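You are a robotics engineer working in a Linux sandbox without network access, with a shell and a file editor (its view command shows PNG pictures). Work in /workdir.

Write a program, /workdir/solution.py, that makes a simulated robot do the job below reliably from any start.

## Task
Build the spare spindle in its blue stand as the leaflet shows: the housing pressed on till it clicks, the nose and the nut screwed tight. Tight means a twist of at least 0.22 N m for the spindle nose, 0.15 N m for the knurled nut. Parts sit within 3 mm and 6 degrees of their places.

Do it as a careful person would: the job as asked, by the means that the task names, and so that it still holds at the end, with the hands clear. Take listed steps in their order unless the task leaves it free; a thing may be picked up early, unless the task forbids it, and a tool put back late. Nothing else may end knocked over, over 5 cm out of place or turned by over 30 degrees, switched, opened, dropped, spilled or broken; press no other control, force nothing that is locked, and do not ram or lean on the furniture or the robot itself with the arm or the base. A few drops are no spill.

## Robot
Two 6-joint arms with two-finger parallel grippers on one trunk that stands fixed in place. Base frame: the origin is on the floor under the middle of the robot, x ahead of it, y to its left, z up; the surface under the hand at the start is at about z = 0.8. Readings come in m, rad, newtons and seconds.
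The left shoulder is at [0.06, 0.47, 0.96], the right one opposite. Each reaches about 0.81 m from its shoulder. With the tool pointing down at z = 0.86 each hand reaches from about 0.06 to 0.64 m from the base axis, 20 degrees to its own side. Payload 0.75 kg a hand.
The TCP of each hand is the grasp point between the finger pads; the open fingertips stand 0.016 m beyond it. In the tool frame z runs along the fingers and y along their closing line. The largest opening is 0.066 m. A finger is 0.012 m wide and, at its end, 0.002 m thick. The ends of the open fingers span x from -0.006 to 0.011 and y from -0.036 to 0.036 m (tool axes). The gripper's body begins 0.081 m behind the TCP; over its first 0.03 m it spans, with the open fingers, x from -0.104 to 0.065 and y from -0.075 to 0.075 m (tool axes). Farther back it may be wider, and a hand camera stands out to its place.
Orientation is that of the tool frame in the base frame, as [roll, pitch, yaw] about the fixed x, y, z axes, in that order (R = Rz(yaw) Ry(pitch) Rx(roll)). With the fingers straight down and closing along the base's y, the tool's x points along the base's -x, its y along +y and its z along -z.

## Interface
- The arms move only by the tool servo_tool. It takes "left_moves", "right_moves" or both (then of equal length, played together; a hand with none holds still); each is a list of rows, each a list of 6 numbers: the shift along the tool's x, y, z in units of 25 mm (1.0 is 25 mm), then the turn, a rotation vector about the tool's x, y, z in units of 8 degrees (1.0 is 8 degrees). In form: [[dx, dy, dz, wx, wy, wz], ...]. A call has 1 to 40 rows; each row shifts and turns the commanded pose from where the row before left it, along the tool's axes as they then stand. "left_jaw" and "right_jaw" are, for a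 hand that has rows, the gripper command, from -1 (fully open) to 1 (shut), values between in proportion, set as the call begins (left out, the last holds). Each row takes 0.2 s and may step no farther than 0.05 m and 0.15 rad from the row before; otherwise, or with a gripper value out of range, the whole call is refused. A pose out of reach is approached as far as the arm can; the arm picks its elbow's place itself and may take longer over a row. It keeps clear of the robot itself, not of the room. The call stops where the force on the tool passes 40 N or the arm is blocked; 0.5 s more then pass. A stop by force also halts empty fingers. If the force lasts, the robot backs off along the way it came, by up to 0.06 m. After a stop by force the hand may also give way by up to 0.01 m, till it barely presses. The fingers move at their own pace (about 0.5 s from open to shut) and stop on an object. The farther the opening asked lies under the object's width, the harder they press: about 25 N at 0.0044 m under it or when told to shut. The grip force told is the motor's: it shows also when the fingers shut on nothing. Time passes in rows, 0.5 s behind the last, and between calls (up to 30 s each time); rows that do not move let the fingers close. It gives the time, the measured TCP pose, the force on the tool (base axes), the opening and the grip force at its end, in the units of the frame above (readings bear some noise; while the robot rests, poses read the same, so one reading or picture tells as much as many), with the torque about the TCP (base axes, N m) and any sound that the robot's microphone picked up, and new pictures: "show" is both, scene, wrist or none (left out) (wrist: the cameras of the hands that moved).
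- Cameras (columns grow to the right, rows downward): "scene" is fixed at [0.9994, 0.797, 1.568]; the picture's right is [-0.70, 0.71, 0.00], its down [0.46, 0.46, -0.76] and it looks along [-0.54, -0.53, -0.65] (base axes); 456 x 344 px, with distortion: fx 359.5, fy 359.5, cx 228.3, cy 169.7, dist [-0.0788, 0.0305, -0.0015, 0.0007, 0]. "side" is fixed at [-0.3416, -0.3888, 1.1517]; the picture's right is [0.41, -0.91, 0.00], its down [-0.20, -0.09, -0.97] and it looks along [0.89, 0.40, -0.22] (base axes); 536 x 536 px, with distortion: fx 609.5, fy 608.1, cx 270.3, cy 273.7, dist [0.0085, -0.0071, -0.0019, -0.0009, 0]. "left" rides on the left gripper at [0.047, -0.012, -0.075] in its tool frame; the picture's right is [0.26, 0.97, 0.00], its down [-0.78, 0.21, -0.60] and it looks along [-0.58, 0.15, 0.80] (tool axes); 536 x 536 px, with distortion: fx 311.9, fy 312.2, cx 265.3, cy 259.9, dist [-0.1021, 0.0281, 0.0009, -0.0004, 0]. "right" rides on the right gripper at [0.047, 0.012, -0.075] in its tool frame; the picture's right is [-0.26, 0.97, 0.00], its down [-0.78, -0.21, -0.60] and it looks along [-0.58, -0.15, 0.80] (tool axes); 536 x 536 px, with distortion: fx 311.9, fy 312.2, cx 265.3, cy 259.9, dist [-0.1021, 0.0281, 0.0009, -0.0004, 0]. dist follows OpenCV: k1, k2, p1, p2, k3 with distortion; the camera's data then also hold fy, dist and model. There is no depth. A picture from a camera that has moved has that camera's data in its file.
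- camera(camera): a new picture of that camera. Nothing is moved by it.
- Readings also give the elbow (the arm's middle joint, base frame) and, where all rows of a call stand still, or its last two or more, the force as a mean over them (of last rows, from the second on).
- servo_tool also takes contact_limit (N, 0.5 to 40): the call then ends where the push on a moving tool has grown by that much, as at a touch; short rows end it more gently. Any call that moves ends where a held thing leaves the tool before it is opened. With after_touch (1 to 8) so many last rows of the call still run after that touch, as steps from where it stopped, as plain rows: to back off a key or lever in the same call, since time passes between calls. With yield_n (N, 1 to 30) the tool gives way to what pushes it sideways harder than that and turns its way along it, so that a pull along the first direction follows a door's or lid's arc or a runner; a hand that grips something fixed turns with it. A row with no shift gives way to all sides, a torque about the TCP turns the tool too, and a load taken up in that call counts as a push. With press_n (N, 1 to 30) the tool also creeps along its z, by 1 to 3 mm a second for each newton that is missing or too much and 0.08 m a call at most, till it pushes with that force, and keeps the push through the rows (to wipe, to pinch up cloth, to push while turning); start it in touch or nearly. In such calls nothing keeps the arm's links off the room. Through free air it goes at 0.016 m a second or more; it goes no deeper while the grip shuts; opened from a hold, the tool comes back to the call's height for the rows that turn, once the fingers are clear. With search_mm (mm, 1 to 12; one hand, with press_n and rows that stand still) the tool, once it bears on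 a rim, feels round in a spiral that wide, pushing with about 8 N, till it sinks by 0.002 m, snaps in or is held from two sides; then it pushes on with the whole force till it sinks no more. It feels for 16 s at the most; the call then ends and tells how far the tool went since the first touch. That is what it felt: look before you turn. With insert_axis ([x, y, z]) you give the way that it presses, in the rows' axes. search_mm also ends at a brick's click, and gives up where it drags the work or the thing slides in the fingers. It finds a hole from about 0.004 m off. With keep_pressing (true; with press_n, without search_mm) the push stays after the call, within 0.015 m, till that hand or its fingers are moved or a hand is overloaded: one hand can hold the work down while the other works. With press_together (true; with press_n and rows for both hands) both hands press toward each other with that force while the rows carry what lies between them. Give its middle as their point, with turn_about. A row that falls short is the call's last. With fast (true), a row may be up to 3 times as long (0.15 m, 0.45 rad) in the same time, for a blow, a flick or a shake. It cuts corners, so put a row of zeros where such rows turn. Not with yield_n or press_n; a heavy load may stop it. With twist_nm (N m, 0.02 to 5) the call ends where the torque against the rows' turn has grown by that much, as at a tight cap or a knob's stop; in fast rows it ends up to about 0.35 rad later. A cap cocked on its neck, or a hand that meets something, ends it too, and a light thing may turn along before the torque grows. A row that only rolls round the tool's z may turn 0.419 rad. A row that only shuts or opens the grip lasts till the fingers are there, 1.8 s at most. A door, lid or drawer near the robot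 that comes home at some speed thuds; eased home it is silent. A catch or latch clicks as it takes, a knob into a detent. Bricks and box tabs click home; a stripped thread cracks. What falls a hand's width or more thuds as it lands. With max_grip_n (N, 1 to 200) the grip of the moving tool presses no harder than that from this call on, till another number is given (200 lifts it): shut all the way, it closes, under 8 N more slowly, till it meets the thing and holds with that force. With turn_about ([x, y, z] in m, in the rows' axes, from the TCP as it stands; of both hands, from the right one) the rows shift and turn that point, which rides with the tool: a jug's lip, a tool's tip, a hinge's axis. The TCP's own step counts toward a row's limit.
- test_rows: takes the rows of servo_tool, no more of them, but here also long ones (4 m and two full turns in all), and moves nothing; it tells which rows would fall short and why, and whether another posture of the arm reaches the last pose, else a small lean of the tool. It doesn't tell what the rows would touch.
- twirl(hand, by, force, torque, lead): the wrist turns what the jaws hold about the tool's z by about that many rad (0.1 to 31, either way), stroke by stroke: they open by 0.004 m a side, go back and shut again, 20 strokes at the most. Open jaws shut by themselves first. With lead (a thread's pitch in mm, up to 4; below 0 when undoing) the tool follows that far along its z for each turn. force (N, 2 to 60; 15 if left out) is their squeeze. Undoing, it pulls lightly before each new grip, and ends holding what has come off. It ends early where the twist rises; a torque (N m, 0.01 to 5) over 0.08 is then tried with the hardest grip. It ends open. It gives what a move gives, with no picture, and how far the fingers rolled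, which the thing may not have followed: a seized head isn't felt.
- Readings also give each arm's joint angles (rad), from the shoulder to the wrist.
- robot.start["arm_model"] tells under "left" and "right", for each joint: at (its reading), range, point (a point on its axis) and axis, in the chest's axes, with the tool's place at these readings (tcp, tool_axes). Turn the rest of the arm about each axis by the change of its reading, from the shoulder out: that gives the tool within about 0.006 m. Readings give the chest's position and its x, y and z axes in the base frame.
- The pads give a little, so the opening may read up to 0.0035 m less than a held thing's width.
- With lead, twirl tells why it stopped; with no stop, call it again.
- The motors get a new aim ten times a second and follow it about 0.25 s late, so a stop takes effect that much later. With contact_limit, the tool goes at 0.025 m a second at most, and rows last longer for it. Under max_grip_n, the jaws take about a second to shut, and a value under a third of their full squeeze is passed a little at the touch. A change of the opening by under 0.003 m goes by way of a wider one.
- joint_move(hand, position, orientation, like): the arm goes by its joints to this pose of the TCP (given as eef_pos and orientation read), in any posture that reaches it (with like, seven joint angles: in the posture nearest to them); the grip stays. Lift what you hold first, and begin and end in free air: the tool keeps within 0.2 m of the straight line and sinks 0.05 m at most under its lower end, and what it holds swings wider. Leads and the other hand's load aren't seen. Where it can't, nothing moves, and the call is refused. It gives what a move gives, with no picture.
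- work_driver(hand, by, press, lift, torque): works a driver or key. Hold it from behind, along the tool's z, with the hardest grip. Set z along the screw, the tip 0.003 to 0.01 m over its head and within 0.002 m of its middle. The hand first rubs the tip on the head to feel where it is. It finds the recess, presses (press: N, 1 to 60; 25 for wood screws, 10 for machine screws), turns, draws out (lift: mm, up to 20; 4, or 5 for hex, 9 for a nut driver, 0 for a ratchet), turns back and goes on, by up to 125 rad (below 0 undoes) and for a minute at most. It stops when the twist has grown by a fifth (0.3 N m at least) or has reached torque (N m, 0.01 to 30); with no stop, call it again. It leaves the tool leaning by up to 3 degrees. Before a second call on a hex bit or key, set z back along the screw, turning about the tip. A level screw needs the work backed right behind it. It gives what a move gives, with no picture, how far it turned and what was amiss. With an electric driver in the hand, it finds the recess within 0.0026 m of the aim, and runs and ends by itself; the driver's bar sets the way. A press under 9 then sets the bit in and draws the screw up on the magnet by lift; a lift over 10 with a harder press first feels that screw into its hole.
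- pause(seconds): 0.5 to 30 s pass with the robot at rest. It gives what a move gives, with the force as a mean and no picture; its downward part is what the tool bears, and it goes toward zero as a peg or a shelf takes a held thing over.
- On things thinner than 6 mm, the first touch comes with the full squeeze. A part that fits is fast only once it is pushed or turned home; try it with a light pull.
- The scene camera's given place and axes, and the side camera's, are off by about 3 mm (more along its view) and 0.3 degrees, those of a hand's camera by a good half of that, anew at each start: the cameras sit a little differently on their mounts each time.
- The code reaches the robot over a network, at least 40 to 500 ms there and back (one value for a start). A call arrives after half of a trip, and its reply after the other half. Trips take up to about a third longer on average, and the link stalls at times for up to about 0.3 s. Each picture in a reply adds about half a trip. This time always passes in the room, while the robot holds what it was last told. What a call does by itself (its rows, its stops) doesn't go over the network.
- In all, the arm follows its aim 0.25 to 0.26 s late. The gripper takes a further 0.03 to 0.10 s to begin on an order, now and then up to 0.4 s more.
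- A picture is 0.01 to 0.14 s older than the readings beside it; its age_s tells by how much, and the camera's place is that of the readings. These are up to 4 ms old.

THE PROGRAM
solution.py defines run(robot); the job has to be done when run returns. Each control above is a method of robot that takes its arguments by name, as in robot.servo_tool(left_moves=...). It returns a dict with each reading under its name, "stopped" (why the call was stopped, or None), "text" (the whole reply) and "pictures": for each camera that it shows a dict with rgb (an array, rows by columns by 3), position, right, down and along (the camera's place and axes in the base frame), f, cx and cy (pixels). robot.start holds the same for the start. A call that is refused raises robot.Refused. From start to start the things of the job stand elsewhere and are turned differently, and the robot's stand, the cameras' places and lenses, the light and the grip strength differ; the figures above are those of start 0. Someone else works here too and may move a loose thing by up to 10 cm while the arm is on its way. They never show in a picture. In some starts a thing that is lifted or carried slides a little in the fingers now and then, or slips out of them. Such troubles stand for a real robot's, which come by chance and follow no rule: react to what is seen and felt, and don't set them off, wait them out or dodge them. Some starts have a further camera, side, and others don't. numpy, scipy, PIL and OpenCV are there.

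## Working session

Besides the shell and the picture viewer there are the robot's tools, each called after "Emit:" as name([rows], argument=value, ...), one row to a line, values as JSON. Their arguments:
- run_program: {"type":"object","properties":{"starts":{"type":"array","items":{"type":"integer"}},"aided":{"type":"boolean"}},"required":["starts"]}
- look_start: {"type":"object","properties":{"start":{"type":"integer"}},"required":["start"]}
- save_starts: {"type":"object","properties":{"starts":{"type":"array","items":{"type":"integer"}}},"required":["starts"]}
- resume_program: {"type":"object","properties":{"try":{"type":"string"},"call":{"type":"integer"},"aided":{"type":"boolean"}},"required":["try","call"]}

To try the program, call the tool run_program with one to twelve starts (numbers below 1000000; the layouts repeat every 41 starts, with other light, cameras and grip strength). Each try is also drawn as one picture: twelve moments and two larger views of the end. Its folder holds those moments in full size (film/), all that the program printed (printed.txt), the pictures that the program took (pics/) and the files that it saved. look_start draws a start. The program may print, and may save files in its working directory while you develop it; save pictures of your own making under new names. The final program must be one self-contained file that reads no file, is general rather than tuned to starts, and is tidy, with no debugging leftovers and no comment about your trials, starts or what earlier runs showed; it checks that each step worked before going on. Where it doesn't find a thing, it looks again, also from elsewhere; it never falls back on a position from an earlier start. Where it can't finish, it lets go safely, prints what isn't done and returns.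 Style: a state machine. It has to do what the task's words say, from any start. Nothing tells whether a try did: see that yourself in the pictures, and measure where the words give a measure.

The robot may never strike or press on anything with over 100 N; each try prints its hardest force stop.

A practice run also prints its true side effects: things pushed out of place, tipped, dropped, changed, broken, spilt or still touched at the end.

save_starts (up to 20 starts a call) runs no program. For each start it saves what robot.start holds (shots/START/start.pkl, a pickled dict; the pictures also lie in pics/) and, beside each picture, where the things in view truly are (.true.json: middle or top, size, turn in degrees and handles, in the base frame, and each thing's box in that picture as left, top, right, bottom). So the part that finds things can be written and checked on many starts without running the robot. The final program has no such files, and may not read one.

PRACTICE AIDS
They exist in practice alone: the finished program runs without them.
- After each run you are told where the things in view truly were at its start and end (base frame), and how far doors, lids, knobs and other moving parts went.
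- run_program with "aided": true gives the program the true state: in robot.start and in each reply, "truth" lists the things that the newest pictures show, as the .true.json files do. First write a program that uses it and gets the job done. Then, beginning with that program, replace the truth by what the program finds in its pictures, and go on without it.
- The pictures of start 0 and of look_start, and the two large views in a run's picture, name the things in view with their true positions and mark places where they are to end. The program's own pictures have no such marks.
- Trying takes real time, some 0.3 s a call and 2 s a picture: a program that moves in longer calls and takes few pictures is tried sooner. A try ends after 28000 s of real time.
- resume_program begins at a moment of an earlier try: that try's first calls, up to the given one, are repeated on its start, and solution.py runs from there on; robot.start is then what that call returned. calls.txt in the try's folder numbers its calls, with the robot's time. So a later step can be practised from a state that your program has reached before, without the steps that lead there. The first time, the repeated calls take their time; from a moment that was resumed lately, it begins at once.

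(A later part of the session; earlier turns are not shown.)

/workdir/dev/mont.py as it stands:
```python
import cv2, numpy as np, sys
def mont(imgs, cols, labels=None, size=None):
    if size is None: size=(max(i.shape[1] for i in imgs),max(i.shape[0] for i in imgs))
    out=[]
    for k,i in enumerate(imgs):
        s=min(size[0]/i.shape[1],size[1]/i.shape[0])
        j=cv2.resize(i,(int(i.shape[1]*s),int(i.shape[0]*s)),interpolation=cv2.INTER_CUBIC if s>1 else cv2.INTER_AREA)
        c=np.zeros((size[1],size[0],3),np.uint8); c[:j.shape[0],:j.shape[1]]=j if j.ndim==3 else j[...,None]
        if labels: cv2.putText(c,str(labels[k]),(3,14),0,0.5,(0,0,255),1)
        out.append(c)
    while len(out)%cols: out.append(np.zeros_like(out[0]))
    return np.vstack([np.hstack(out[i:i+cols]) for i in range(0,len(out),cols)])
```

```bash
cd /workdir; cat src/50_arm.py
```

```text
# ---------------------------------------------------------------- arms

UPPER_ARM, FOREARM, HAND, BEND = 0.30594, 0.3, 0.1997, 0.1974
LOWEST = np.array([-3.0, -1.75, 0.1, -2.95, -1.75, -2.93])
HIGHEST = np.array([3.0, 1.17, 3.0, 2.95, 2.1, 2.93])
SLACK = np.array([2.5, 16.0, 8.0, 3.0, 4.5, 3.0]) * 1e-3    # half of each joint's dead band, rad
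SAG = np.array([0.0, -17.0, -6.0, 0.0, -2.0, 0.0]) * 1e-3   # command less reading in the middle of that band
STIFFNESS = np.array([43.0, 265.0, 227.0, 10.4, 37.0, 10.4])  # N m per rad
FULL_OPENING = 0.066
PINCH = np.array([4.0, 0, 15.0]) * MM                       # where the fingertips bear on a part

# One finger, in the tool frame less half the opening: its tip and its root, and the edges that its camera sees well.
FINGER = [[(x, y, 15.9) for x in (-1.6, 8.4) for y in (0, 1.6)] + [(x, y, -37) for x in (-20, 19) for y in (5, 24.5)],
          [(x, y, z) for y in (5.5, 27) for x, z in
           ((19, -37), (26, -44), (28, -51), (25, -58), (19, -81), (-21, -81), (-25.5, -52), (-20, -37))]]
FINGER_EDGES = np.array([[(-3.02, 0.22, 11.45), (-23.67, 5.90, -46.53)], [(-0.96, -0.17, 15.64), (7.31, 0.08, 16.36)],
                         [(0.81, 2.00, -5.16), (-15.66, 6.43, -52.02)], [(2.49, 1.92, -4.32), (9.50, 5.25, -39.49)],
                         [(9.28, 2.34, 11.82), (14.92, 14.76, -16.41)]]) * MM
FINGER_HULLS = [(side, Hull(np.array(corners) * (1, side, 1))) for corners in FINGER for side in (-1, 1)]
PALM_HULLS = [box((-104, 65), (-75, 75), (-125, -81)), box((30, 65), (-35, 35), (-100, -68)),
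              box((-45, 45), (-45, 45), (-235, -125))]


def hand_hulls(tool, opening):
    return ([Thing("finger", hull, shifted(tool, tool[:3, 1] * side * opening / 2)) for side, hull in FINGER_HULLS]
            + [Thing("palm", hull, tool) for hull in PALM_HULLS])


class FingerEdges:
    """The edges of both open fingers, as a shape."""
    middle = np.zeros(3)

    def __init__(self, opening):
        t = np.linspace(0, 1, 25)[:, None, None]
        start, end = FINGER_EDGES[:, 0], FINGER_EDGES[:, 1]
        points = (start + t * (end - start)).reshape(-1, 3) + (0, opening / 2, 0)
        tangents = np.tile(unit(end - start), (len(t), 1))
        self.points, self.tangents = (np.vstack([v, v * (1, -1, 1)]) for v in (points, tangents))

    def edges(self, eye, step):
        return self.points, self.tangents, 0 * self.points, np.zeros(len(self.points), int)

    def hides(self, points, eye):
        return np.zeros(len(points), bool)


class Arm:
    """One arm: its readings, its command, and a Kalman filter on how the true pose differs from the read one.

    The filter's states are offsets of the six joints, sag of three of them, a shift and a tilt of the shoulder, an
    offset of the tool, and a rest that holds only near the present posture.
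    """
    REST = np.repeat([0.7 * MM, 0.15 * DEG], 3)
    PRIOR = np.concatenate([np.array([1.5, 1, 1, 3, 3, 3]) * DEG, np.full(3, 1 * DEG), np.full(3, 10 * MM),
                            np.full(2, 0.3 * DEG), np.repeat([1 * MM, 0.2 * DEG], 3), REST])

    def __init__(self, side, reply):
        self.side, self.sign = side, 1 if side == "left" else -1
        self.shoulder = np.array([0.06, 0.47 * self.sign, 0.96])
        self.base = frame()
        self.errors, self.doubt = np.zeros(len(self.PRIOR)), np.diag(self.PRIOR ** 2)
        self.q = self.seen_at = None
        self.read(reply)
        self.sag = SAG.copy()
        self.aim = self.forward(self.q + self.sag)
        self.jaw = FULL_OPENING
        self.held = self.in_hand = None
        self.mount = None
        self.parked = np.array([-0.45 * self.sign, -0.55, 2.15, 0, 1.0, 0])

    # kinematics as the motors tell it, in the robot's frame

    def links(self, q):
        """The tool's pose, and each joint's axis with a point on it."""
        waist = about_z(q[0])
        fore = waist @ about_y(q[1] + q[2])
        rolled = fore @ about_z(q[3])
        tool = rolled @ about_y(q[4]) @ about_z(q[5])
        elbow = self.shoulder + UPPER_ARM * (waist @ about_y(q[1] + BEND))[:, 2]
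        wrist = elbow + FOREARM * fore[:, 2]
        axes = np.array([UP, waist[:, 1], waist[:, 1], fore[:, 2], rolled[:, 1], tool[:, 2]])
        return frame(tool, wrist + HAND * tool[:, 2]), axes, np.array([self.shoulder] * 2 + [elbow] + [wrist] * 3)

    def forward(self, q):
        return self.links(q)[0]

    def jacobian(self, q, point=np.zeros(3)):
        """Twist of a point of the tool for each joint's turn."""
        tool, axes, pivots = self.links(q)
        return np.hstack([cross(axes, apply(tool, point) - pivots), axes]).T

    def backward(self, tool):
        """Joints for a pose, with the elbow up and the forearm rolled least; None if it is out of reach."""
        x, y, z = wrist = tool[:3, 3] - HAND * tool[:3, 2] - self.shoulder
        bend = (wrist @ wrist - UPPER_ARM ** 2 - FOREARM ** 2) / (2 * UPPER_ARM * FOREARM)
        if abs(bend) > 1:
            return None
        waist, elbow = np.arctan2(y, x), np.arccos(bend)
        lift = np.arctan2(np.hypot(x, y), z) - np.arctan2(FOREARM * np.sin(elbow), UPPER_ARM + FOREARM * bend)
        hand = (about_z(waist) @ about_y(lift + elbow)).T @ tool[:3, :3]
        flip = 1 if hand[0, 2] >= 0 else -1
        return np.array([waist, lift - BEND, elbow + BEND, np.arctan2(flip * hand[1, 2], flip * hand[0, 2]),
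                         flip * np.arccos(np.clip(hand[2, 2], -1, 1)),
                         np.arctan2(flip * hand[2, 1], -flip * hand[2, 0])])

    def nearest(self, tool, q, damping=0.003):
        """Joints for a pose, found by small steps from q."""
        for _ in range(6):
            jacobian, miss = self.jacobian(q), twist_between(self.forward(q), tool)
            q = q + np.linalg.solve(jacobian.T @ jacobian + damping ** 2 * np.eye(6), jacobian.T @ miss)
        return q

    def read(self, reply):
        def value(name):
            return np.array(reply[f"{self.side}_{name}"], float)
        joints = value("joint angles")[[0, 1, 3, 4, 5, 6]] * np.array([-self.sign, 1, 1, -self.sign, 1, -self.sign])
        pose = frame(Rotation.from_euler("xyz", value("orientation")).as_matrix(), value("eef_pos"))
        self.q = self.nearest(pose, joints, 0.02)
        self.unexplained = inverse(self.forward(self.q)) @ pose
        self.opening = float(value("gripper_width"))
        self.force, self.torque = value("force"), value("torque")

    # the true pose, in the board's frame

    def tool_at(self, q, errors=None):
        e = self.errors if errors is None else errors
        upper, fore, hand = np.sin(q[1] + BEND), np.sin(q[1] + q[2]), np.sin(q[1] + q[2] + q[4] * np.cos(q[3]))
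        sag = np.array([0, e[6] * (0.55 * upper + 0.35 * fore + 0.1 * hand), e[7] * (0.78 * fore + 0.22 * hand),
                        0, e[8] * hand, 0])
        tool = turned_about(self.forward(q + e[:6] + sag), self.shoulder, rotation([e[12], e[13], 0]))
        return moved(self.base @ shifted(tool, e[9:12]) @ moved(frame(), e[14:20]), e[20:])

    @property
    def tool(self):
        return self.tool_at(self.q) @ self.unexplained

    def joints_for(self, tool, near=None):
        """The readings at which the tool truly has that pose; None if it is out of reach."""
        q = self.backward(inverse(self.base) @ tool) if near is None else near
        for _ in range(3 if near is None else 4):
            if q is None:
                return None
            wanted = self.forward(q) @ inverse(self.tool_at(q)) @ tool
            q = self.backward(wanted) if near is None else self.nearest(wanted, q)
        return q

    def heading(self, point):
        """The bearing of a point from the shoulder."""
        x, y, _ = point - apply(self.base, self.shoulder)
        return np.arctan2(y, x)

    def strain(self, q):
        """How awkward a posture is; infinite if the arm cannot take it."""
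        if q is None or (q < LOWEST).any() or (q > HIGHEST).any() or q[2] < 0.52:
            return np.inf
        return (q[3] / 0.9) ** 2 + (q[5] / 2.5) ** 2 + (max(0.85 - q[2], 0) / 0.3) ** 2

    def spheres(self, q):
        """Spheres (x, y, z, radius) around the forearm and the hand."""
        tool, _, pivots = self.links(q)
        forearm = pivots[2] + np.linspace(0, 1, 6)[:, None] * (pivots[3] - pivots[2])
        hand = np.array([(0, 0, -150, 50), (0, 45, -100, 40), (0, -45, -100, 40), (35, 0, -95, 38), (-68, 0, -100, 42)]
                        + [(0, side * (self.opening / MM / 2 + y), z, r) for side in (-1, 1)
                           for y, z, r in ((15, -50, 30), (10, -18, 20), (3, 6, 12))]) * MM
        points = apply(self.base, np.vstack([forearm, apply(tool, hand[:, :3])]) + self.errors[9:12])
        return np.column_stack([points, np.concatenate([np.full(6, 0.045), hand[:, 3]])])

    def camera(self):
        """The camera's pose, and its change with each state of the filter."""
        if self.seen_at is not None:
            keep = np.exp(-np.abs(self.q - self.seen_at).sum() / 1.0 - 0.02)
            scale = np.concatenate([np.ones(20), np.full(6, keep)])
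            self.errors = self.errors * scale
            self.doubt = self.doubt * np.outer(scale, scale) + np.diag((1 - scale ** 2) * self.PRIOR ** 2)
        self.seen_at = self.q
        mount = self.unexplained @ self.mount
        pose = self.tool_at(self.q) @ mount
        slopes = [twist_between(pose, self.tool_at(self.q, self.errors + step) @ mount) / 1e-6
                  for step in np.eye(len(self.errors)) * 1e-6]
        return pose, np.array(slopes).T

    def view(self, picture):
        pose, slopes = self.camera()
        view = View(picture, pose, slopes @ self.doubt @ slopes.T)
        for hull in hand_hulls(self.tool, self.opening)[:4]:
            corners = hull.shape.corners
            t = np.linspace(0, 1, 7)[:, None, None, None]
            points = apply(hull.pose, (corners[:, None] * t + corners * (1 - t)).reshape(-1, 3))
            points = points[(points - view.eye) @ view.pose[:3, 2] > 8 * MM]
            cv2.fillConvexPoly(view.mask, cv2.convexHull(np.round(view.project(points)).astype(np.int32)), 1)
        view.mask = cv2.dilate(view.mask, cv2.getStructuringElement(cv2.MORPH_ELLIPSE, (9, 9)))
        view.slopes = slopes
        return view

    def learn(self, view):
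        """Takes a view's fitted camera pose into the filter."""
        slopes = view.slopes
        before = slopes @ self.doubt @ slopes.T
        gain = self.doubt @ slopes.T @ np.linalg.inv(before)
        self.doubt = self.doubt - gain @ (before - view.doubt) @ gain.T
        for _ in range(3):
            pose = self.tool_at(self.q) @ self.unexplained @ self.mount
            self.errors = self.errors + gain @ twist_between(pose, view.pose)

    def find_mount(self, picture, reply):
        """Finds how the camera sits on the hand from the edges of the open fingers."""
        read = frame(Rotation.from_euler("xyz", reply[f"{self.side}_orientation"]).as_matrix(),
                     reply[f"{self.side}_eef_pos"])
        view = View(picture, inverse(read) @ camera_pose(picture), spread(1.5 * MM, 0.2 * DEG))
        fit([view], [Thing("fingers", FingerEdges(self.opening), frame())], [[]], (6, 4, 3, 2, 1.3, 0.9, 0.7))
        self.mount = view.pose

    # commands

    def rows(self, path, pace, push):
        """Rows along a path of joints. Each joint's command leads by its dead band, and by what makes the push."""
        rows, last = [], self.q
        for goal in path:
            jacobian = self.jacobian(last)
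            lead = self.sag + SLACK * np.clip((goal - last) / 1.2e-3, -1, 1) + jacobian.T @ push / STIFFNESS
            travel = np.abs(jacobian * (goal - last))
            count = int(max(np.linalg.norm(travel[:3].sum(1)) / 0.05, np.linalg.norm(travel[3:].sum(1)) / 0.17) / pace)
            for share in np.linspace(0, 1, count + 2)[0 if count else 1:]:
                rows += self.rows_to(self.forward(last + share * (goal - last) + lead))
            last = goal
        return rows

    def rows_to(self, aim):
        twist = twist_between(self.aim, aim)
        count = 1 + int(max(np.linalg.norm(twist[:3]) / 0.047, np.linalg.norm(twist[3:]) / 0.14))
        rows = []
        for _ in range(count):
            local = twist.reshape(2, 3) @ self.aim[:3, :3] / count
            rows.append([float(v) for v in (local / [[0.025], [8 * DEG]]).ravel()])
            self.aim = moved(self.aim, twist / count)
        return rows

    def lag(self):
        return self.nearest(self.aim, self.q, 0.02) - self.q

    def learn_sag(self, before):
        """A joint that has just moved freely stands at the end of its dead band, which shows where that band lies."""
        motion, off = self.q - before, self.lag() - self.sag
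        trust = 0.6 * np.clip(np.abs(motion) / 2e-3 - 0.5, 0, 1)
        self.sag = self.sag + trust * (off - SLACK * np.sign(motion)) + (1 - trust) * 0.7 * (off - np.clip(off, -SLACK, SLACK))


def camera_pose(picture):
    axes = np.column_stack([picture["right"], picture["down"], picture["along"]])
    return frame(Rotation.from_matrix(axes).as_matrix(), picture["position"])
```

```bash
cd /workdir; cat src/60_cell.py src/70_skills.py
```

```text
# ---------------------------------------------------------------- the robot at the bench

class Trouble(Exception):
    """A step did not work."""


class Cell:
    """Both arms and what is known of the things around them."""

    def __init__(self, robot):
        self.robot = robot
        self.arms = [Arm(side, robot.start) for side in ("left", "right")]
        self.fixtures = fixtures()
        self.parts = {name: Part(name) for name in PROFILES}
        self.obstacles = []
        self.sounds = ""

    def other(self, arm):
        return self.arms[arm is self.arms[0]]

    def known_parts(self):
        return [part for part in self.parts.values() if part.pose is not None]

    # calls

    def take(self, reply):
        for arm in self.arms:
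            arm.read(reply)
            if arm.held:
                arm.held.pose = arm.tool @ arm.in_hand
        return reply

    def servo(self, rows, **options):
        """Plays rows for one or both arms, with the jaws as last wished."""
        length = max(len(r) for r in rows.values())
        rows = {arm: r + [[0.0] * 6] * (length - len(r)) for arm, r in rows.items()}
        jaws = {f"{arm.side}_jaw": float(np.clip(1 - 2 * arm.jaw / FULL_OPENING, -1, 1)) for arm in rows}
        for first in range(0, length, 40):
            moves = {f"{arm.side}_moves": r[first:first + 40] for arm, r in rows.items()}
            reply = self.take(self.robot.servo_tool(**moves, **jaws, **options))
            if reply["stopped"]:
                for arm in rows:
                    arm.aim = arm.forward(arm.q + arm.sag)
                break
        return reply

    def follow(self, paths, pace=0.8, push=(0, 0, 0, 0, 0, 0), free=True, **options):
        """Moves arms along paths of joints. `push` is the force and torque that the tool should bring to bear."""
        rows = {arm: arm.rows(path, pace, (np.reshape(push, (2, 3)) @ arm.base[:3, :3]).ravel())
                for arm, path in paths.items()}
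        before = {arm: ([arm.q] + list(path))[-2] for arm, path in paths.items()}
        reply = self.servo(rows, **options)
        if free and not reply["stopped"]:
            for arm in paths:
                arm.learn_sag(before[arm])
        return reply

    def line(self, arm, goal, step=10 * MM):
        """Joints along the straight line from the tool's pose to the goal."""
        start = arm.tool
        twist = twist_between(start, goal)
        count = 1 + int(max(np.linalg.norm(twist[:3]) / step, np.linalg.norm(twist[3:]) / 0.2))
        path = [arm.q]
        for share in np.arange(1, count + 1) / count:
            path.append(arm.joints_for(moved(start, twist * share) @ inverse(arm.unexplained), path[-1]))
        return path[1:]

    def slide(self, arm, goal, **options):
        return self.follow({arm: self.line(arm, goal)}, **options)

    def settle(self, arm, goal, point=PINCH, within=0.5 * MM, tries=6):
        """Brings a point of the tool to its place in the goal pose, in spite of the joints' friction."""
        for _ in range(tries):
            miss = apply(goal, point) - apply(arm.tool, point)
            turn = np.linalg.norm(twist_between(arm.tool, goal)[3:])
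            if np.linalg.norm(miss * (1, 1, 0.6)) < within and turn < 0.8 * DEG:
                return True
            self.slide(arm, goal if turn > 0.5 * DEG else shifted(arm.tool, miss))
        return False

    def set_jaw(self, arm, opening, rows=3):
        arm.jaw = opening
        return self.servo({arm: [[0.0] * 6] * rows})

    # looking

    def views(self, *arms):
        pictures = self.servo({arm: [[0.0] * 6] for arm in arms}, show="wrist")["pictures"]
        return {arm: arm.view(pictures[arm.side]) for arm in arms}

    def hiders(self, arm):
        other = self.other(arm)
        return self.fixtures + self.known_parts() + hand_hulls(other.tool, other.opening)

    def measure(self, views, things=(), widths=(3, 2, 1.3, 0.9, 0.7)):
        """Fits the cameras to the fixtures, and those of the things that are in doubt to the pictures."""
        support = fit(list(views.values()), self.fixtures + list(things), [self.hiders(arm) for arm in views], widths)
        for arm, view in views.items():
            arm.learn(view)
        for arm in self.arms:
            if arm.held in things:
                arm.in_hand = inverse(arm.tool) @ arm.held.pose
        return support

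    def calibrate(self, views):
        for arm, view in views.items():
            unsure = np.sqrt(np.diag(view.doubt)[3:].max())
            if unsure > 0.4 * DEG:
                span = min(7 * DEG, 3 * unsure)
                turn_onto_edges(view, self.fixtures, arm.tool[:3, 3], span, span / 7)
        return self.measure(views, (), (7, 5, 4, 3, 2, 1.3, 0.9, 0.7))

    # keeping clear

    def cloud(self, arm, leaving_out=()):
        """Points (x, y, z, radius) of all that the arm has to keep clear of."""
        other = self.other(arm)
        things = [t for t in self.fixtures[3:] + self.known_parts() if t is not arm.held and t not in leaving_out]
        points = np.vstack([apply(thing.pose, thing.shape.cloud) for thing in things])
        return np.vstack([np.column_stack([points, np.zeros(len(points))]), other.spheres(other.q)] + self.obstacles)

    def clearance(self, arm, q, cloud, opening=None, carrying=True):
        """How far the hand, the forearm and what is held keep from the cloud, the board and the table."""
        tool = arm.tool_at(q)
        near = cloud[np.linalg.norm(cloud[:, :3] - apply(tool, UP * -0.08), axis=1) - cloud[:, 3] < 0.2]
        gaps = [0.05]
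        for hull in hand_hulls(tool, arm.opening if opening is None else opening):
            margin = 0 if hull.name == "finger" else 3 * MM
            gaps.append(height_over_bench(apply(hull.pose, hull.shape.corners)) - margin)
            if len(near):
                gaps.append((hull.shape.distance(apply(inverse(hull.pose), near[:, :3])) - near[:, 3]).min() - margin)
        if carrying and arm.held:
            shape, pose = arm.held.shape, tool @ arm.in_hand
            gaps.append(height_over_bench(apply(pose, shape.cloud)))
            if len(near):
                local = apply(inverse(pose), near[:, :3]) - shape.middle
                gap = np.maximum(np.hypot(local[:, 0], local[:, 1]) - shape.radius, abs(local[:, 2]) - shape.middle[2])
                gaps.append((gap - near[:, 3]).min())
        high = cloud[cloud[:, 2] + cloud[:, 3] > 0.05]
        forearm = arm.spheres(q)[:6]
        gaps.append((np.linalg.norm(high[:, None, :3] - forearm[:, :3], axis=2) - high[:, 3:] - forearm[:, 3]).min())
        return min(gaps)

    def route(self, arm, goal):
        """A path of joints to the goal that keeps clear, over the top of things if need be; None if there is none."""
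        cloud = self.cloud(arm)
        ends = [self.clearance(arm, q, cloud) for q in (arm.q, goal)]
        lengths = np.array([0.55, 0.55, 0.45, 0.15, 0.2, 0.08])

        def raised(q, by):
            return np.clip(q + by * np.array([0, -1, 0.15, 0, 0.85, 0]), LOWEST, HIGHEST)

        def clear(path):
            for a, b in zip([arm.q] + path, path):
                for share in np.linspace(0, 1, 2 + int(np.abs(b - a) @ lengths / 0.02))[1:]:
                    q = a + share * (b - a)
                    wanted = min([0.02] + [gap - MM + 0.15 * np.linalg.norm((q - end) * lengths)
                                           for gap, end in zip(ends, (arm.q, goal))])
                    if self.clearance(arm, q, cloud) < wanted:
                        return False
            return True

        lifts = sorted(itertools.product((0, 0.15, 0.35, 0.6), repeat=2), key=sum)
        for folded, (first, last) in itertools.product((False, True), lifts):
            path = [raised(arm.q, first)] * (first > 0) + [arm.parked] * folded + [raised(goal, last)] * (last > 0) + [goal]
            if clear(path):
                return path
        return None

    def travel(self, arm, goal):
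        path = self.route(arm, goal)
        if path is None:
            raise Trouble(f"the {arm.side} arm has no clear way")
        reply = self.follow({arm: path})
        if reply["stopped"]:
            raise Trouble(f"the {arm.side} arm was stopped: {reply['stopped']}")

    def park(self, arm):
        if np.abs(arm.q - arm.parked).max() > 0.1:
            self.travel(arm, arm.parked)


def height_over_bench(points):
    outside = np.maximum(abs(points[:, 0] - 5 * MM) - 130 * MM, abs(points[:, 1]) - 280 * MM)
    return np.minimum(np.maximum(points[:, 2], outside), points[:, 2] - TABLE).min()


def leaning(point, heading, lean, pose=None):
    """The tool with its fingertips on a point of a pose's frame, leaning from that frame's axis, the camera low."""
    turn = about_z(heading) @ about_y(np.pi - lean)
    tool = frame(turn, point - turn @ PINCH)
    return tool if pose is None else pose @ tool
# ---------------------------------------------------------------- skills

def note(*words):
    pass


def vantage(cell, arm, focus, slope, distance, aside=20 * DEG, heading=None):
    """Joints from which the arm's camera looks down that slope at the focus; None if there are none.

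    `aside` is the line of sight's angle from the fingers: up to 24 degrees it passes ahead of them, beyond that between.
    """
    sight = unit(np.array([-np.sin(aside), 0.1 * arm.sign, np.cos(aside)]))
    heading = arm.heading(focus) if heading is None else heading
    cloud, options = cell.cloud(arm), []
    for turn, tilt, back in itertools.product(np.arange(-3, 4), (0, 1, -1, 2, 3), (0, 1, 2, 3)):
        axes = about_z(heading + turn * 15 * DEG) @ about_y(np.pi / 2 + slope - tilt * 8 * DEG + aside)
        tool = frame(axes, focus - axes @ (sight * (distance + back * 0.03) + arm.mount[:3, 3]))
        cost = 0.3 * turn ** 2 + 0.4 * tilt ** 2 + 0.7 * back ** 2 + arm.strain(arm.backward(inverse(arm.base) @ tool))
        options.append((cost, tool))
    for cost, tool in sorted(options, key=lambda option: option[0])[:60]:
        q = arm.joints_for(tool)
        if cost + arm.strain(q) < np.inf and cell.clearance(arm, q, cloud) > 15 * MM:
            return q
    return None


def best_placing(cell, arm, part, in_hand, poses, leaving_out=()):
    """The cheapest turn about the part's axis at which the arm can hold it in each of the poses: (cost, turn)."""
    cloud, options = cell.cloud(arm, [part, *leaving_out]), []
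    for turn in np.arange(36) * 10 * DEG:
        tools = [pose @ frame(about_z(turn)) @ inverse(in_hand) for pose in poses]
        options.append((max(arm.strain(arm.backward(inverse(arm.base) @ tool)) for tool in tools), turn, tools))
    for cost, turn, tools in sorted(options, key=lambda option: option[0])[:12]:
        joints = [arm.joints_for(tool) for tool in tools] if cost < np.inf else [None]
        if all(arm.strain(q) < np.inf and cell.clearance(arm, q, cloud, part.width + 4 * MM, False) > 0 for q in joints):
            return cost, turn
    return np.inf, None


def gripping(part, heading, lean):
    return leaning(UP * part.grip, heading, lean, part.pose)


def before_grip(tool):
    return shifted(tool, 25 * MM * (UP - tool[:3, 2]))


def wide_opening(part):
    return min(FULL_OPENING, part.width + 14 * MM)


def best_grip(cell, arm, part, lean):
    """The cheapest heading from which the arm can take the part at that lean: (cost, heading)."""
    cloud, options = cell.cloud(arm, [part]), []
    for heading in np.arange(36) * 10 * DEG:
        tool = gripping(part, heading, lean)
        options.append((max(arm.strain(arm.backward(inverse(arm.base) @ t)) for t in (tool, before_grip(tool))), heading))
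    best = (np.inf, None)
    for cost, heading in sorted(options):
        if cost >= best[0]:
            break
        tool = gripping(part, heading, lean)
        joints = [arm.joints_for(t) for t in (tool, before_grip(tool))]
        if max(arm.strain(q) for q in joints) < np.inf:
            gap = min(cell.clearance(arm, q, cloud, wide_opening(part)) for q in joints)
            if gap > 0.5 * MM:
                best = min(best, (cost + max(0, 1 - gap / (3 * MM)), heading))
    return best


def examine(cell, arm, part, place, turn):
    """Fits a loose part anew in the arm's picture; returns the share of its edges that was found."""
    views = cell.views(arm)
    part.doubt = spread(place, turn)
    wide = place * 312 / np.linalg.norm(part.middle - views[arm].eye)
    support = cell.measure(views, [part], [w for w in (9, 6.5, 4.5) if w < 1.5 * wide] + [3, 2, 1.3, 0.9, 0.7])
    note("examine", views, part, support)
    part.doubt = None
    return support[views[arm], part][1]


def pick(cell, arm, part, heading, lean):
    arm.jaw = wide_opening(part)
    cell.travel(arm, arm.joints_for(before_grip(gripping(part, heading, lean))))
    examine(cell, arm, part, 2 * MM, 3 * DEG)
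    tool = gripping(part, heading, lean)
    cell.slide(arm, shifted(tool, UP * 6 * MM), pace=0.4)
    examine(cell, arm, part, 1 * MM, 2 * DEG)
    cell.settle(arm, gripping(part, heading, lean), within=0.8 * MM)
    cell.set_jaw(arm, 0)
    note("gripped", arm, part)
    arm.held, arm.in_hand = part, inverse(arm.tool) @ part.pose
    cell.slide(arm, shifted(arm.tool, UP * 45 * MM), pace=0.3)
    examine(cell, arm, part, 1.5 * MM, 4 * DEG)
    note("lifted", arm, part)
```

```bash
cd /workdir; cat dev/devtools.py dev/exp_cover.py dev/stops.py dev/show.py
```

```text
import sys; sys.path.insert(0,'/workdir/dev')
import os
os.environ.setdefault('OMP_NUM_THREADS','1')
import spindle; from spindle import *
from logw import Log, load
from mont import mont
import pickle, time, copy
np.set_printoptions(precision=2,suppress=True,linewidth=170)
cv2.setNumThreads(1)
COL=[(0,0,255),(0,255,0),(255,0,255),(0,255,255),(255,255,0)]
def draw(v,things,hiders=(),scale=1,box=None,gamma=0.7,spacing=4):
    im=cv2.resize(((v.rgb[...,::-1]/255.)**gamma*255).astype(np.uint8),None,fx=scale,fy=scale,interpolation=cv2.INTER_CUBIC)
    for k,t in enumerate(things):
        P=v.outline(t,hiders,spacing)[0]
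        if len(P):
            for u in (v.project(apply(t.pose,P))+0.5)*scale-0.5: cv2.circle(im,(int(u[0]*16),int(u[1]*16)),11,COL[k%5],-1,cv2.LINE_AA,4)
    if box is not None:
        x0,y0,x1,y1=[int(b*scale) for b in box]; P=400*scale; im=cv2.copyMakeBorder(im,P,P,P,P,0)[y0+P:y1+P,x0+P:x1+P]
    return im
def crop(v,things,hiders,centre,half=90,scale=3,**kw):
    u=np.clip(v.project(centre),0,535); return draw(v,things,hiders,scale,(int(u[0])-half,int(u[1])-half,int(u[0])+half,int(u[1])+half),**kw)
def truth_pose(t,part,S):
    """upright guess from a truth entry"""
    return frame(None,np.array(t['centre'])-S-part.shape.middle)
def tilt(p): return np.degrees(angle_between(p[:3,2],UP))
class Dev:
    """logging, pictures and checkpoints for practice runs"""
    def __init__(s,robot):
        s.robot=Log(robot); s.f=open('notes.txt','w'); s.k=0; s.name=os.path.basename(os.getcwd()); s.start=int(s.name.split('start')[1].split('_')[0]); s.cell=None; s.n0=0
        spindle.note=s.note; os.makedirs('my',exist_ok=True); s.t0=time.time(); s.S=None; s.fits=open('fits.pkl','wb')
    def p(s,*a): print(f'[{s.robot.n+s.n0}]',*a,file=s.f,flush=True)
    def note(s,what,*a):
        c=s.cell
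        if a and isinstance(a[0],dict):
            views,part,support=a[:3]; s.k+=1; ims=[]; things=[t for v,t in support if v is list(views.values())[0]]
            for arm,v in views.items():
                ims.append(crop(v,things[::-1],c.hiders(arm),part.middle,134,2)); 
            cv2.imwrite(f'my/{s.k:03d}_{what}.jpg',np.hstack(ims))
            pickle.dump(dict(n=s.robot.n,k=s.k,what=what,part=part.name,views={a_.side:(v.pose,np.packbits(v.mask),a_.tool,a_.opening) for a_,v in views.items()},things={t.name:t.pose for t in c.known_parts()}),s.fits); s.fits.flush()
            s.p(f'#{s.k}',what,part.name,part.place*1e3,'tilt',(part.axis[:2]*57.3).round(1),' '.join(f'{t.name.split()[-1]}:{n}/{w:.2f}' for (v,t),(n,w) in support.items() if n and (isinstance(t,Part) or t.name=='stand')),*a[3:])
        elif a and isinstance(a[0],Arm):
            arm=a[0]; x=''
            if arm.held: G=arm.in_hand; x=f'grip pt {(apply(G,UP*arm.held.grip)-PINCH)*1e3} lean {np.degrees(np.arctan2(-G[0,2],-G[2,2])):.1f} side {np.degrees(G[1,2]):.1f}'
            s.p(what,arm.side,f'open {arm.opening*1e3:.1f}','pinch',apply(arm.tool,PINCH)*1e3,'F',arm.force,x,*[y for y in a[1:] if not isinstance(y,Thing)])
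        else: s.p(what,*a)
    def save(s,label,extra=None):
        c=s.cell; r=s.robot.pause(seconds=0.5); c.take(r); c.robot=None; os.makedirs('/workdir/ckpt',exist_ok=True)
        pickle.dump((c,label,extra,s.robot.n+s.n0,s.S),open(f"/workdir/ckpt/{s.start}_{r['time_s']:.1f}.pkl",'wb')); c.robot=s.robot
        s.p('CHECKPOINT',label,'call',s.robot.n+s.n0,'time',r['time_s'],'real',round(time.time()-s.t0),'cpu',round(time.process_time()))
    def load(s):
        t=s.robot.start['time_s']
        if t<0.5: return None
        import glob
        f=min(glob.glob(f'/workdir/ckpt/{s.start}_*.pkl'),key=lambda f:abs(float(f.split('_')[-1][:-4])-t)); print('resuming',f,t)
        c,label,extra,s.n0,s.S=pickle.load(open(f,'rb')); c.robot=s.robot; s.cell=c
        for n,p in c.parts.items():
            q=Part(n); q.pose=p.pose; p.__dict__.update({k:v for k,v in q.__dict__.items() if k in('shape','grip','entry','seat','width')})
        return label,extra
    def truth(s,names,cams=('scene',)):
        T={}
        for cam in cams: T.update({t['name']:t for t in s.robot.camera(camera=cam).get('truth',[])})
        for n in names:
            if n in T: s.p('TRUTH',n,(np.array(T[n]['centre'])-s.S-s.cell.parts[n].shape.middle)*1e3,'tilt',T[n]['tilt'],'yaw',T[n]['yaw'],(np.array(T[n]['foot_top_z'])-0.81)*1e3)
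        return T
def start_truth(start):
    import json,glob
    T={}
    for k in range(start%41,41,41):
        for f in glob.glob(f'/workdir/shots/{k}/pics/*.true.json'): T.update({t['name']:t for t in json.load(open(f))['things']})
    return T
def aided_setup(d):
    robot=d.robot; c=d.cell=Cell(robot); T=start_truth(d.start); d.S=np.r_[T['spindle build stand']['centre'][:2],0.81]
    for a in c.arms: a.base=frame(None,-d.S)
    for n,p in c.parts.items():
        if n in T: p.pose=truth_pose(T[n],p,d.S)
        else: d.p('no truth for',n)
    pics=c.servo({a:[[0.]*6] for a in c.arms},show='wrist')
    for a in c.arms: a.find_mount(pics['pictures'][a.side],pics)
    for a in c.arms:
        robot.tag='setup'
        r=c.take(robot.joint_move(hand=a.side,position=a.forward(a.parked)[:3,3].tolist(),orientation=Rotation.from_matrix(a.forward(a.parked)[:3,:3]).as_euler('xyz').tolist())); a.aim=a.forward(a.parked)
    for a in c.arms:
        for focus,slope,dist,dh in (((0,0.06*a.sign,0),55,0.30,0),((0,0,0.02),40,0.2,0.4),((0,0.17*a.sign,0),50,0.25,-0.3)):
            f=np.array(focus); c.travel(a,vantage(c,a,f,slope*DEG,dist,heading=a.heading(f)+dh*a.sign)); v=c.views(a); sup=c.calibrate(v)
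            d.note('calib',v,Thing('stand',c.fixtures[3].shape,frame()),sup,(twist_between(v[a].expected,v[a].pose)*1e3).round(1))
        c.park(a)
    return c
import sys; sys.path.insert(0,'/workdir/dev')
from devtools import *
def run(robot):
    d=Dev(robot); st=d.load()
    c=d.cell if st else aided_setup(d)
    if not st: d.save('setup')
    part=c.parts['rear cover']; lean=35*DEG
    opts=[(best_grip(c,a,part,lean),a) for a in c.arms]; d.p(opts); (cost,heading),arm=min(opts,key=lambda o:o[0][0])
    pick(c,arm,part,heading,lean)
    d.truth(['rear cover'],[arm.side])
    seat=frame(None,UP*part.seat); hover=frame(None,UP*(part.entry+5*MM))
    cost,turn=best_placing(c,arm,part,arm.in_hand,[seat,hover]); d.p(cost,turn)
    tool=lambda z:frame(about_z(turn),UP*z)@inverse(arm.in_hand)
    c.travel(arm,arm.joints_for(tool(part.entry+20*MM)))
    c.slide(arm,tool(part.entry+5*MM),pace=0.3)
    o=c.other(arm); c.travel(o,vantage(c,o,UP*part.entry,28*DEG,0.18))
    for i in range(3):
        v=c.views(arm,o); part.doubt=spread(1.5*MM,2*DEG); sup=c.measure(v,[part]); part.doubt=None; d.note('align',v,part,sup); d.note('hand',arm)
        n=d.robot.n; ok=c.settle(arm,tool(part.entry+3*MM),point=arm.in_hand[:3,3],within=0.4*MM); d.p('settle',ok,d.robot.n-n,part.place*1e3,part.axis[:2]*57.3)
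    d.save('hover')
    for z in np.arange(part.entry+1*MM,part.seat-8*MM,-2*MM):
        c.slide(arm,tool(z),free=False); d.p(round(z*1e3),part.place*1e3,part.axis[:2]*57.3,'F',arm.force,'lag',(arm.lag()-arm.sag)*1e3)
    v=c.views(arm,o); part.doubt=spread(1.5*MM,2*DEG); sup=c.measure(v,[part]); part.doubt=None; d.note('down',v,part,sup); d.note('hand',arm)
    arm.held=None; r=c.set_jaw(arm,wide_opening(part)); d.p(r['text'][-300:])
    c.slide(arm,before_grip(arm.tool),pace=0.3)
    v=c.views(arm,o); part.doubt=spread(1.5*MM,2*DEG); sup=c.measure(v,[part]); part.doubt=None; d.note('left',v,part,sup)
    d.truth(['rear cover'],[arm.side]); d.save('cover')
import sys; sys.path.insert(0,'/workdir/dev')
from logw import load
import glob
for d in sorted(glob.glob('/workdir/runs/'+sys.argv[1]+'*')):
    for e in load(d+'/log.pkl',False):
        r=e['r']
        if r.get('stopped') or r.get('refused') or any('sound' in k or 'hear' in k for k in r):
            print(d[-12:],e['n'],e['name'],{k:(len(v) if isinstance(v,list) else v) for k,v in e['kw'].items()},r.get('stopped'),r.get('refused'),{k:v for k,v in r.items() if 'sound' in k or 'hear' in k})
import sys,glob,cv2; sys.path.insert(0,'/workdir/dev')
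from mont import mont
import numpy as np
d=glob.glob('/workdir/runs/'+sys.argv[1]+'*')[0]; ims=[];lab=[]
for k in sys.argv[2:]:
    f=glob.glob(f'{d}/my/{int(k):03d}_*')[0]; im=cv2.imread(f)
    for j in range(im.shape[1]//im.shape[0]): ims.append(im[:,j*im.shape[0]:(j+1)*im.shape[0]]); lab.append(f.split('/')[-1])
cv2.imwrite('/workdir/v/a.png',mont(ims,min(3,len(ims)),lab))
```

```bash
cd /workdir; cat dev/logw.py dev/mont.py dev/t19.py dev/plot.py; ls runs; ls runs/012_start1 runs/012_start1/my; cat runs/012_start1/notes.txt; ls v
```

```text
"""Development wrapper: logs every call and reply."""
import pickle, cv2, numpy as np, time, os
class Log:
    def __init__(s, robot, path='log.pkl'):
        s._r=robot; s.Refused=robot.Refused; s.start=robot.start; s.n=0; s._f=open(path,'wb'); s.tag=''
        s._put('start',{},robot.start,0)
    def _put(s,name,kw,r,dt):
        q=dict(r)
        if 'pictures' in q and q['pictures']:
            q['pictures']={c:{**p,'rgb':cv2.imencode('.png',np.ascontiguousarray(p['rgb']))[1]} for c,p in q['pictures'].items()}
        pickle.dump(dict(n=s.n,name=name,kw=kw,r=q,dt=dt,tag=s.tag),s._f); s._f.flush()
    def __getattr__(s,name):
        f=getattr(s._r,name)
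        def g(**kw):
            t=time.time(); s.n+=1
            try: r=f(**kw)
            except s.Refused as e:
                s._put(name,kw,{'refused':str(e)},time.time()-t); raise
            s._put(name,kw,r,time.time()-t); return r
        return g
def load(path,decode=True):
    out=[]
    with open(path,'rb') as f:
        while True:
            try: e=pickle.load(f)
            except EOFError: break
            if decode:
                for p in (e['r'].get('pictures') or {}).values(): p['rgb']=cv2.imdecode(p['rgb'],1)
            if out and e['name']=='camera': e['r']={**{k:x for k,x in out[-1]['r'].items() if k!='pictures'},**e['r']}
            out.append(e)
    return out
import cv2, numpy as np, sys
def mont(imgs, cols, labels=None, size=None):
    if size is None: size=(max(i.shape[1] for i in imgs),max(i.shape[0] for i in imgs))
    out=[]
    for k,i in enumerate(imgs):
        s=min(size[0]/i.shape[1],size[1]/i.shape[0])
        j=cv2.resize(i,(int(i.shape[1]*s),int(i.shape[0]*s)),interpolation=cv2.INTER_CUBIC if s>1 else cv2.INTER_AREA)
        c=np.zeros((size[1],size[0],3),np.uint8); c[:j.shape[0],:j.shape[1]]=j if j.ndim==3 else j[...,None]
        if labels: cv2.putText(c,str(labels[k]),(3,14),0,0.5,(0,0,255),1)
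        out.append(c)
    while len(out)%cols: out.append(np.zeros_like(out[0]))
    return np.vstack([np.hstack(out[i:i+cols]) for i in range(0,len(out),cols)])
from devtools import *
def getview(s,c):
    r=pickle.load(open(f'shots/{s}/start.pkl','rb')); S=np.r_[start_truth(s)['spindle build stand']['centre'][:2],0.81]
    p=r['pictures'][c]; return View(p,shifted(camera_pose(p),-S))
def ortho(v,o,ex,ey,xr,yr,s):
    X,Y=np.meshgrid(np.arange(xr[0],xr[1],1/s),np.arange(yr[1],yr[0],-1/s))
    W=np.array(o)*MM+(X[...,None]*np.array(ex)+Y[...,None]*np.array(ey))*MM; u=v.project(W).astype(np.float32)
    im=cv2.remap(v.rgb,u[...,0],u[...,1],cv2.INTER_LINEAR)[...,::-1].copy()
    for x in range(xr[0],xr[1],50):
        for y in range(yr[0],yr[1],50): cv2.circle(im,(int((x-xr[0])*s),int((yr[1]-y)*s)),2,(0,0,255) if x==0 or y==0 else (0,255,0) if x%100==0 and y%100==0 else (0,120,0),-1)
    return im
if __name__=='__main__':
  ims=[];lab=[]
  for z in (280,320):
    for s,c in ((0,'scene'),(10,'scene'),(5,'scene'),(24,'scene'),(4,'side'),(15,'scene')):
        ims.append(ortho(getview(s,c),(0,0,z),(1,0,0),(0,1,0),(-250,350),(-750,-200),0.5)); lab.append(f'{s} z{z}')
  cv2.imwrite('v/a.png',mont(ims,6,lab))
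import cv2, numpy as np
COL=[(0,0,220),(0,160,0),(220,0,0),(0,150,200),(200,0,200),(120,120,0),(0,0,0)]
def plot(series,w=800,h=200,title='',dots=False):
    im=np.full((h,w,3),255,np.uint8); S=[(np.arange(len(s)),np.asarray(s,float)) if not isinstance(s,tuple) else (np.asarray(s[0],float),np.asarray(s[1],float)) for s in series]
    X=np.concatenate([s[0] for s in S]); Y=np.concatenate([s[1] for s in S]); x0,x1,y0,y1=np.nanmin(X),np.nanmax(X)+1e-9,np.nanmin(Y),np.nanmax(Y)+1e-9
    fx=lambda x:(40+(x-x0)/(x1-x0)*(w-50)); fy=lambda y:(h-15-(y-y0)/(y1-y0)*(h-25))
    def ticks(a,b,n):
        st=10**np.floor(np.log10((b-a)/n)); st*=[k for k in(1,2,5,10) if (b-a)/st/k<=n][0]; return np.arange(np.ceil(a/st),b/st)*st
    for t in ticks(y0,y1,7): cv2.line(im,(40,int(fy(t))),(w,int(fy(t))),(225,)*3); cv2.putText(im,f'{t:.3g}',(2,int(fy(t))+4),0,0.35,(0,0,0))
    for t in ticks(x0,x1,10): cv2.line(im,(int(fx(t)),0),(int(fx(t)),h-15),(235,)*3); cv2.putText(im,f'{t:.4g}',(int(fx(t))-8,h-3),0,0.35,(0,0,0))
    for k,(x,y) in enumerate(S):
        p=np.c_[fx(x),fy(y)]; p=p[np.isfinite(p).all(1)].astype(np.int32)
        if not dots: cv2.polylines(im,[p],False,COL[k%7],1,cv2.LINE_AA)
        for q in p: cv2.circle(im,(int(q[0]),int(q[1])),1+dots,COL[k%7],-1)
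    cv2.putText(im,title,(50,12),0,0.45,(0,0,0)); return im
004_start1
005_start1
006_start1
007_start1
008_start0
008_start13
008_start3
009_start0
009_start3
010_start0
011_start1
012_start1
013_start1
014_start1
runs/012_start1:
calls.txt
film
film.png
fits.pkl
log.pkl
my
notes.txt
pics
printed.txt
solution.py

runs/012_start1/my:
001_calib.jpg
002_calib.jpg
003_calib.jpg
004_calib.jpg
005_calib.jpg
006_calib.jpg
007_examine.jpg
008_examine.jpg
009_examine.jpg
010_align.jpg
011_align.jpg
012_align.jpg
013_down.jpg
014_left.jpg
[5] #1 calib stand [0. 0. 0.] tilt [0. 0.] stand:248/0.75 [ -4.5   0.5   2.3 -53.8  -7.2 -42.2]
[7] #2 calib stand [0. 0. 0.] tilt [0. 0.] stand:401/0.67 [ 2.2  0.7 -0.4  8.4  3.3  2.4]
[9] #3 calib stand [0. 0. 0.] tilt [0. 0.] stand:159/0.73 [-2.1 -0.2 -0.5  1.6 -1.5  0.3]
[12] #4 calib stand [0. 0. 0.] tilt [0. 0.] stand:258/0.77 [ -5.7   2.7   0.8  46.7   8.1 -40.7]
[14] #5 calib stand [0. 0. 0.] tilt [0. 0.] stand:354/0.71 [ 0.6 -1.1 -1.1 -5.1 -1.  -1.2]
[16] #6 calib stand [0. 0. 0.] tilt [0. 0.] stand:191/0.74 [-0.7  0.4  0.4  0.2 -0.3 -3.2]
[18] CHECKPOINT setup call 18 time 45.3 real 40 cpu 9
[18] [((np.float64(0.002202131770900885), np.float64(5.061454830783556)), <spindle.Arm object at 0x7fd4592da270>), ((np.float64(1.2067518661337573), np.float64(5.235987755982989)), <spindle.Arm object at 0x7fd4598e7890>)]
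[20] #7 examine rear cover [-100.77 -116.79   -0.38] tilt [-0.5  0.6] stand:50/0.81 cover:538/0.60
[22] #8 examine rear cover [-100.44 -116.65   -0.41] tilt [-0.6  0.6] cover:645/0.59
[26] gripped left open 51.0 pinch [ -99.99 -116.53   12.87] F [-0.9  1.2  1. ] 
[28] #9 examine rear cover [ -99.39 -114.68   34.19] tilt [-0.5 -0.4] stand:11/0.82 cover:619/0.55
[28] lifted left open 50.9 pinch [ -99.73 -114.64   47.39] F [-0.6 -0.3 -4. ] grip pt [-0.05  0.17  0.27] lean 34.5 side -0.2
[29] TRUTH rear cover [-100. -114.   35.] tilt 1 yaw 50.0 [34. 62.]
[29] 0.032254180842156824 0.3490658503988659
[33] #10 align rear cover [-0.82  1.   36.97] tilt [ 0.1 -0.2] stand:375/0.66 cover:623/0.57 stand:244/0.79 cover:246/0.63
[33] hand left open 50.9 pinch [-0.17  0.22 49.79] F [ 0.3 -1.1  1. ] grip pt [ 0.69 -0.01 -0.71] lean 35.0 side 0.1
[39] settle False 6 [-0.15  0.24 34.98] [0.3  0.01]
[40] #11 align rear cover [ 0.21  0.66 35.61] tilt [ 0.4 -0. ] stand:380/0.68 cover:625/0.57 stand:240/0.79 cover:247/0.63
[40] hand left open 50.9 pinch [ 1.08 -0.21 48.36] F [-0.5 -0.2 -3.8] grip pt [ 0.81 -0.05 -0.87] lean 35.1 side 0.1
[42] settle True 2 [ 0.1   0.35 35.96] [ 0.2  -0.04]
[43] #12 align rear cover [-0.59  0.04 35.88] tilt [ 0.3 -0.1] stand:380/0.66 cover:623/0.58 stand:242/0.79 cover:247/0.63
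[43] hand left open 50.9 pinch [ 0.32 -0.89 48.61] F [-0.9  0.2 -0.4] grip pt [ 0.86 -0.05 -0.93] lean 35.1 side 0.1
[45] settle True 2 [-0.16 -0.16 36.51] [ 0.64 -0.06]
[46] CHECKPOINT hover call 46 time 89.2 real 87 cpu 14
[47] 34 [ 0.11  0.53 34.21] [-0.12  0.08] F [ 1.7 -1.3  1.4] lag [ -3.93  18.4    3.42   6.93   0.43 -11.21]
[48] 32 [ 0.13  0.34 34.09] [-0.28  0.06] F [-1.2  3.6  0.1] lag [ -2.34  21.41 -11.63  -1.02   1.86  -3.06]
[49] 30 [ 0.01 -1.65 33.4 ] [-0.26  0.61] F [-2.1  2.6  0.6] lag [  1.54  21.77 -10.54  -3.34   3.54   0.49]
[50] 28 [ 1.1  -2.22 32.96] [-0.59  0.59] F [0.1 0.9 0. ] lag [ 2.28 22.43 -5.66  6.68 12.32 -8.73]
[51] 26 [-0.55  1.06 27.54] [-0.3   0.02] F [ 1.4 -2.9  0.4] lag [ 1.04 23.12 -0.72 -9.12  8.76  7.54]
[52] 24 [-0.27 -0.15 27.04] [-0.26  0.38] F [-2.1  2.  -0.5] lag [  3.28  24.05 -14.64  -6.7    4.13   7.88]
[53] 22 [-0.27 -0.16 25.55] [-0.15  0.4 ] F [-2.6  3.6  1.2] lag [  1.78  24.72 -13.51  -1.85   8.6    3.77]
[54] 20 [ 0.17 -0.44 25.23] [-0.36  0.36] F [-5.5  6.8  4.1] lag [  1.4   26.65 -11.34  -3.22  -1.71   4.02]
[55] 18 [ 0.18 -0.52 25.12] [-0.43  0.3 ] F [-5.7  7.   5.6] lag [  3.92  29.65  -9.51 -10.2   -8.59   8.6 ]
[56] #13 down rear cover [ 0.42 -0.56 25.  ] tilt [-0.4  0.4] stand:409/0.71 cover:546/0.62 stand:214/0.79 cover:210/0.69
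[56] hand left open 50.9 pinch [ 1.15 -1.36 37.77] F [-6.3  7.8  7.5] grip pt [ 0.85 -0.05 -0.89] lean 35.2 side 0.2
[57]  angles: [0.89, 0.098, 0.0, 2.044, 0.017, 0.243, -0.082]
right_elbow: [0.1169, -0.4016, 1.2548]
left joints allow a turn about the tool's z of: [3.316, -2.793]
chest position: [0.0001, -0.0001, 0.96]
chest axes: [[1.0, 0.0, 0.0], [0.0, 1.0, 0.0], [0.0, 0.0, 1.0]]
stops so far: 1, the hardest at 40 N
[59] #14 left rear cover [ 0.38 -0.61 25.08] tilt [-0.5  0.6] stand:388/0.76 cover:523/0.63 stand:272/0.80 cover:322/0.68
[60] TRUTH rear cover [ 0. -1. 25.] tilt 0 yaw 71.0 [25. 51.]
[61] CHECKPOINT cover call 61 time 107.2 real 112 cpu 16
a.png
a0.png
a1.png
a2.png
b.png
```

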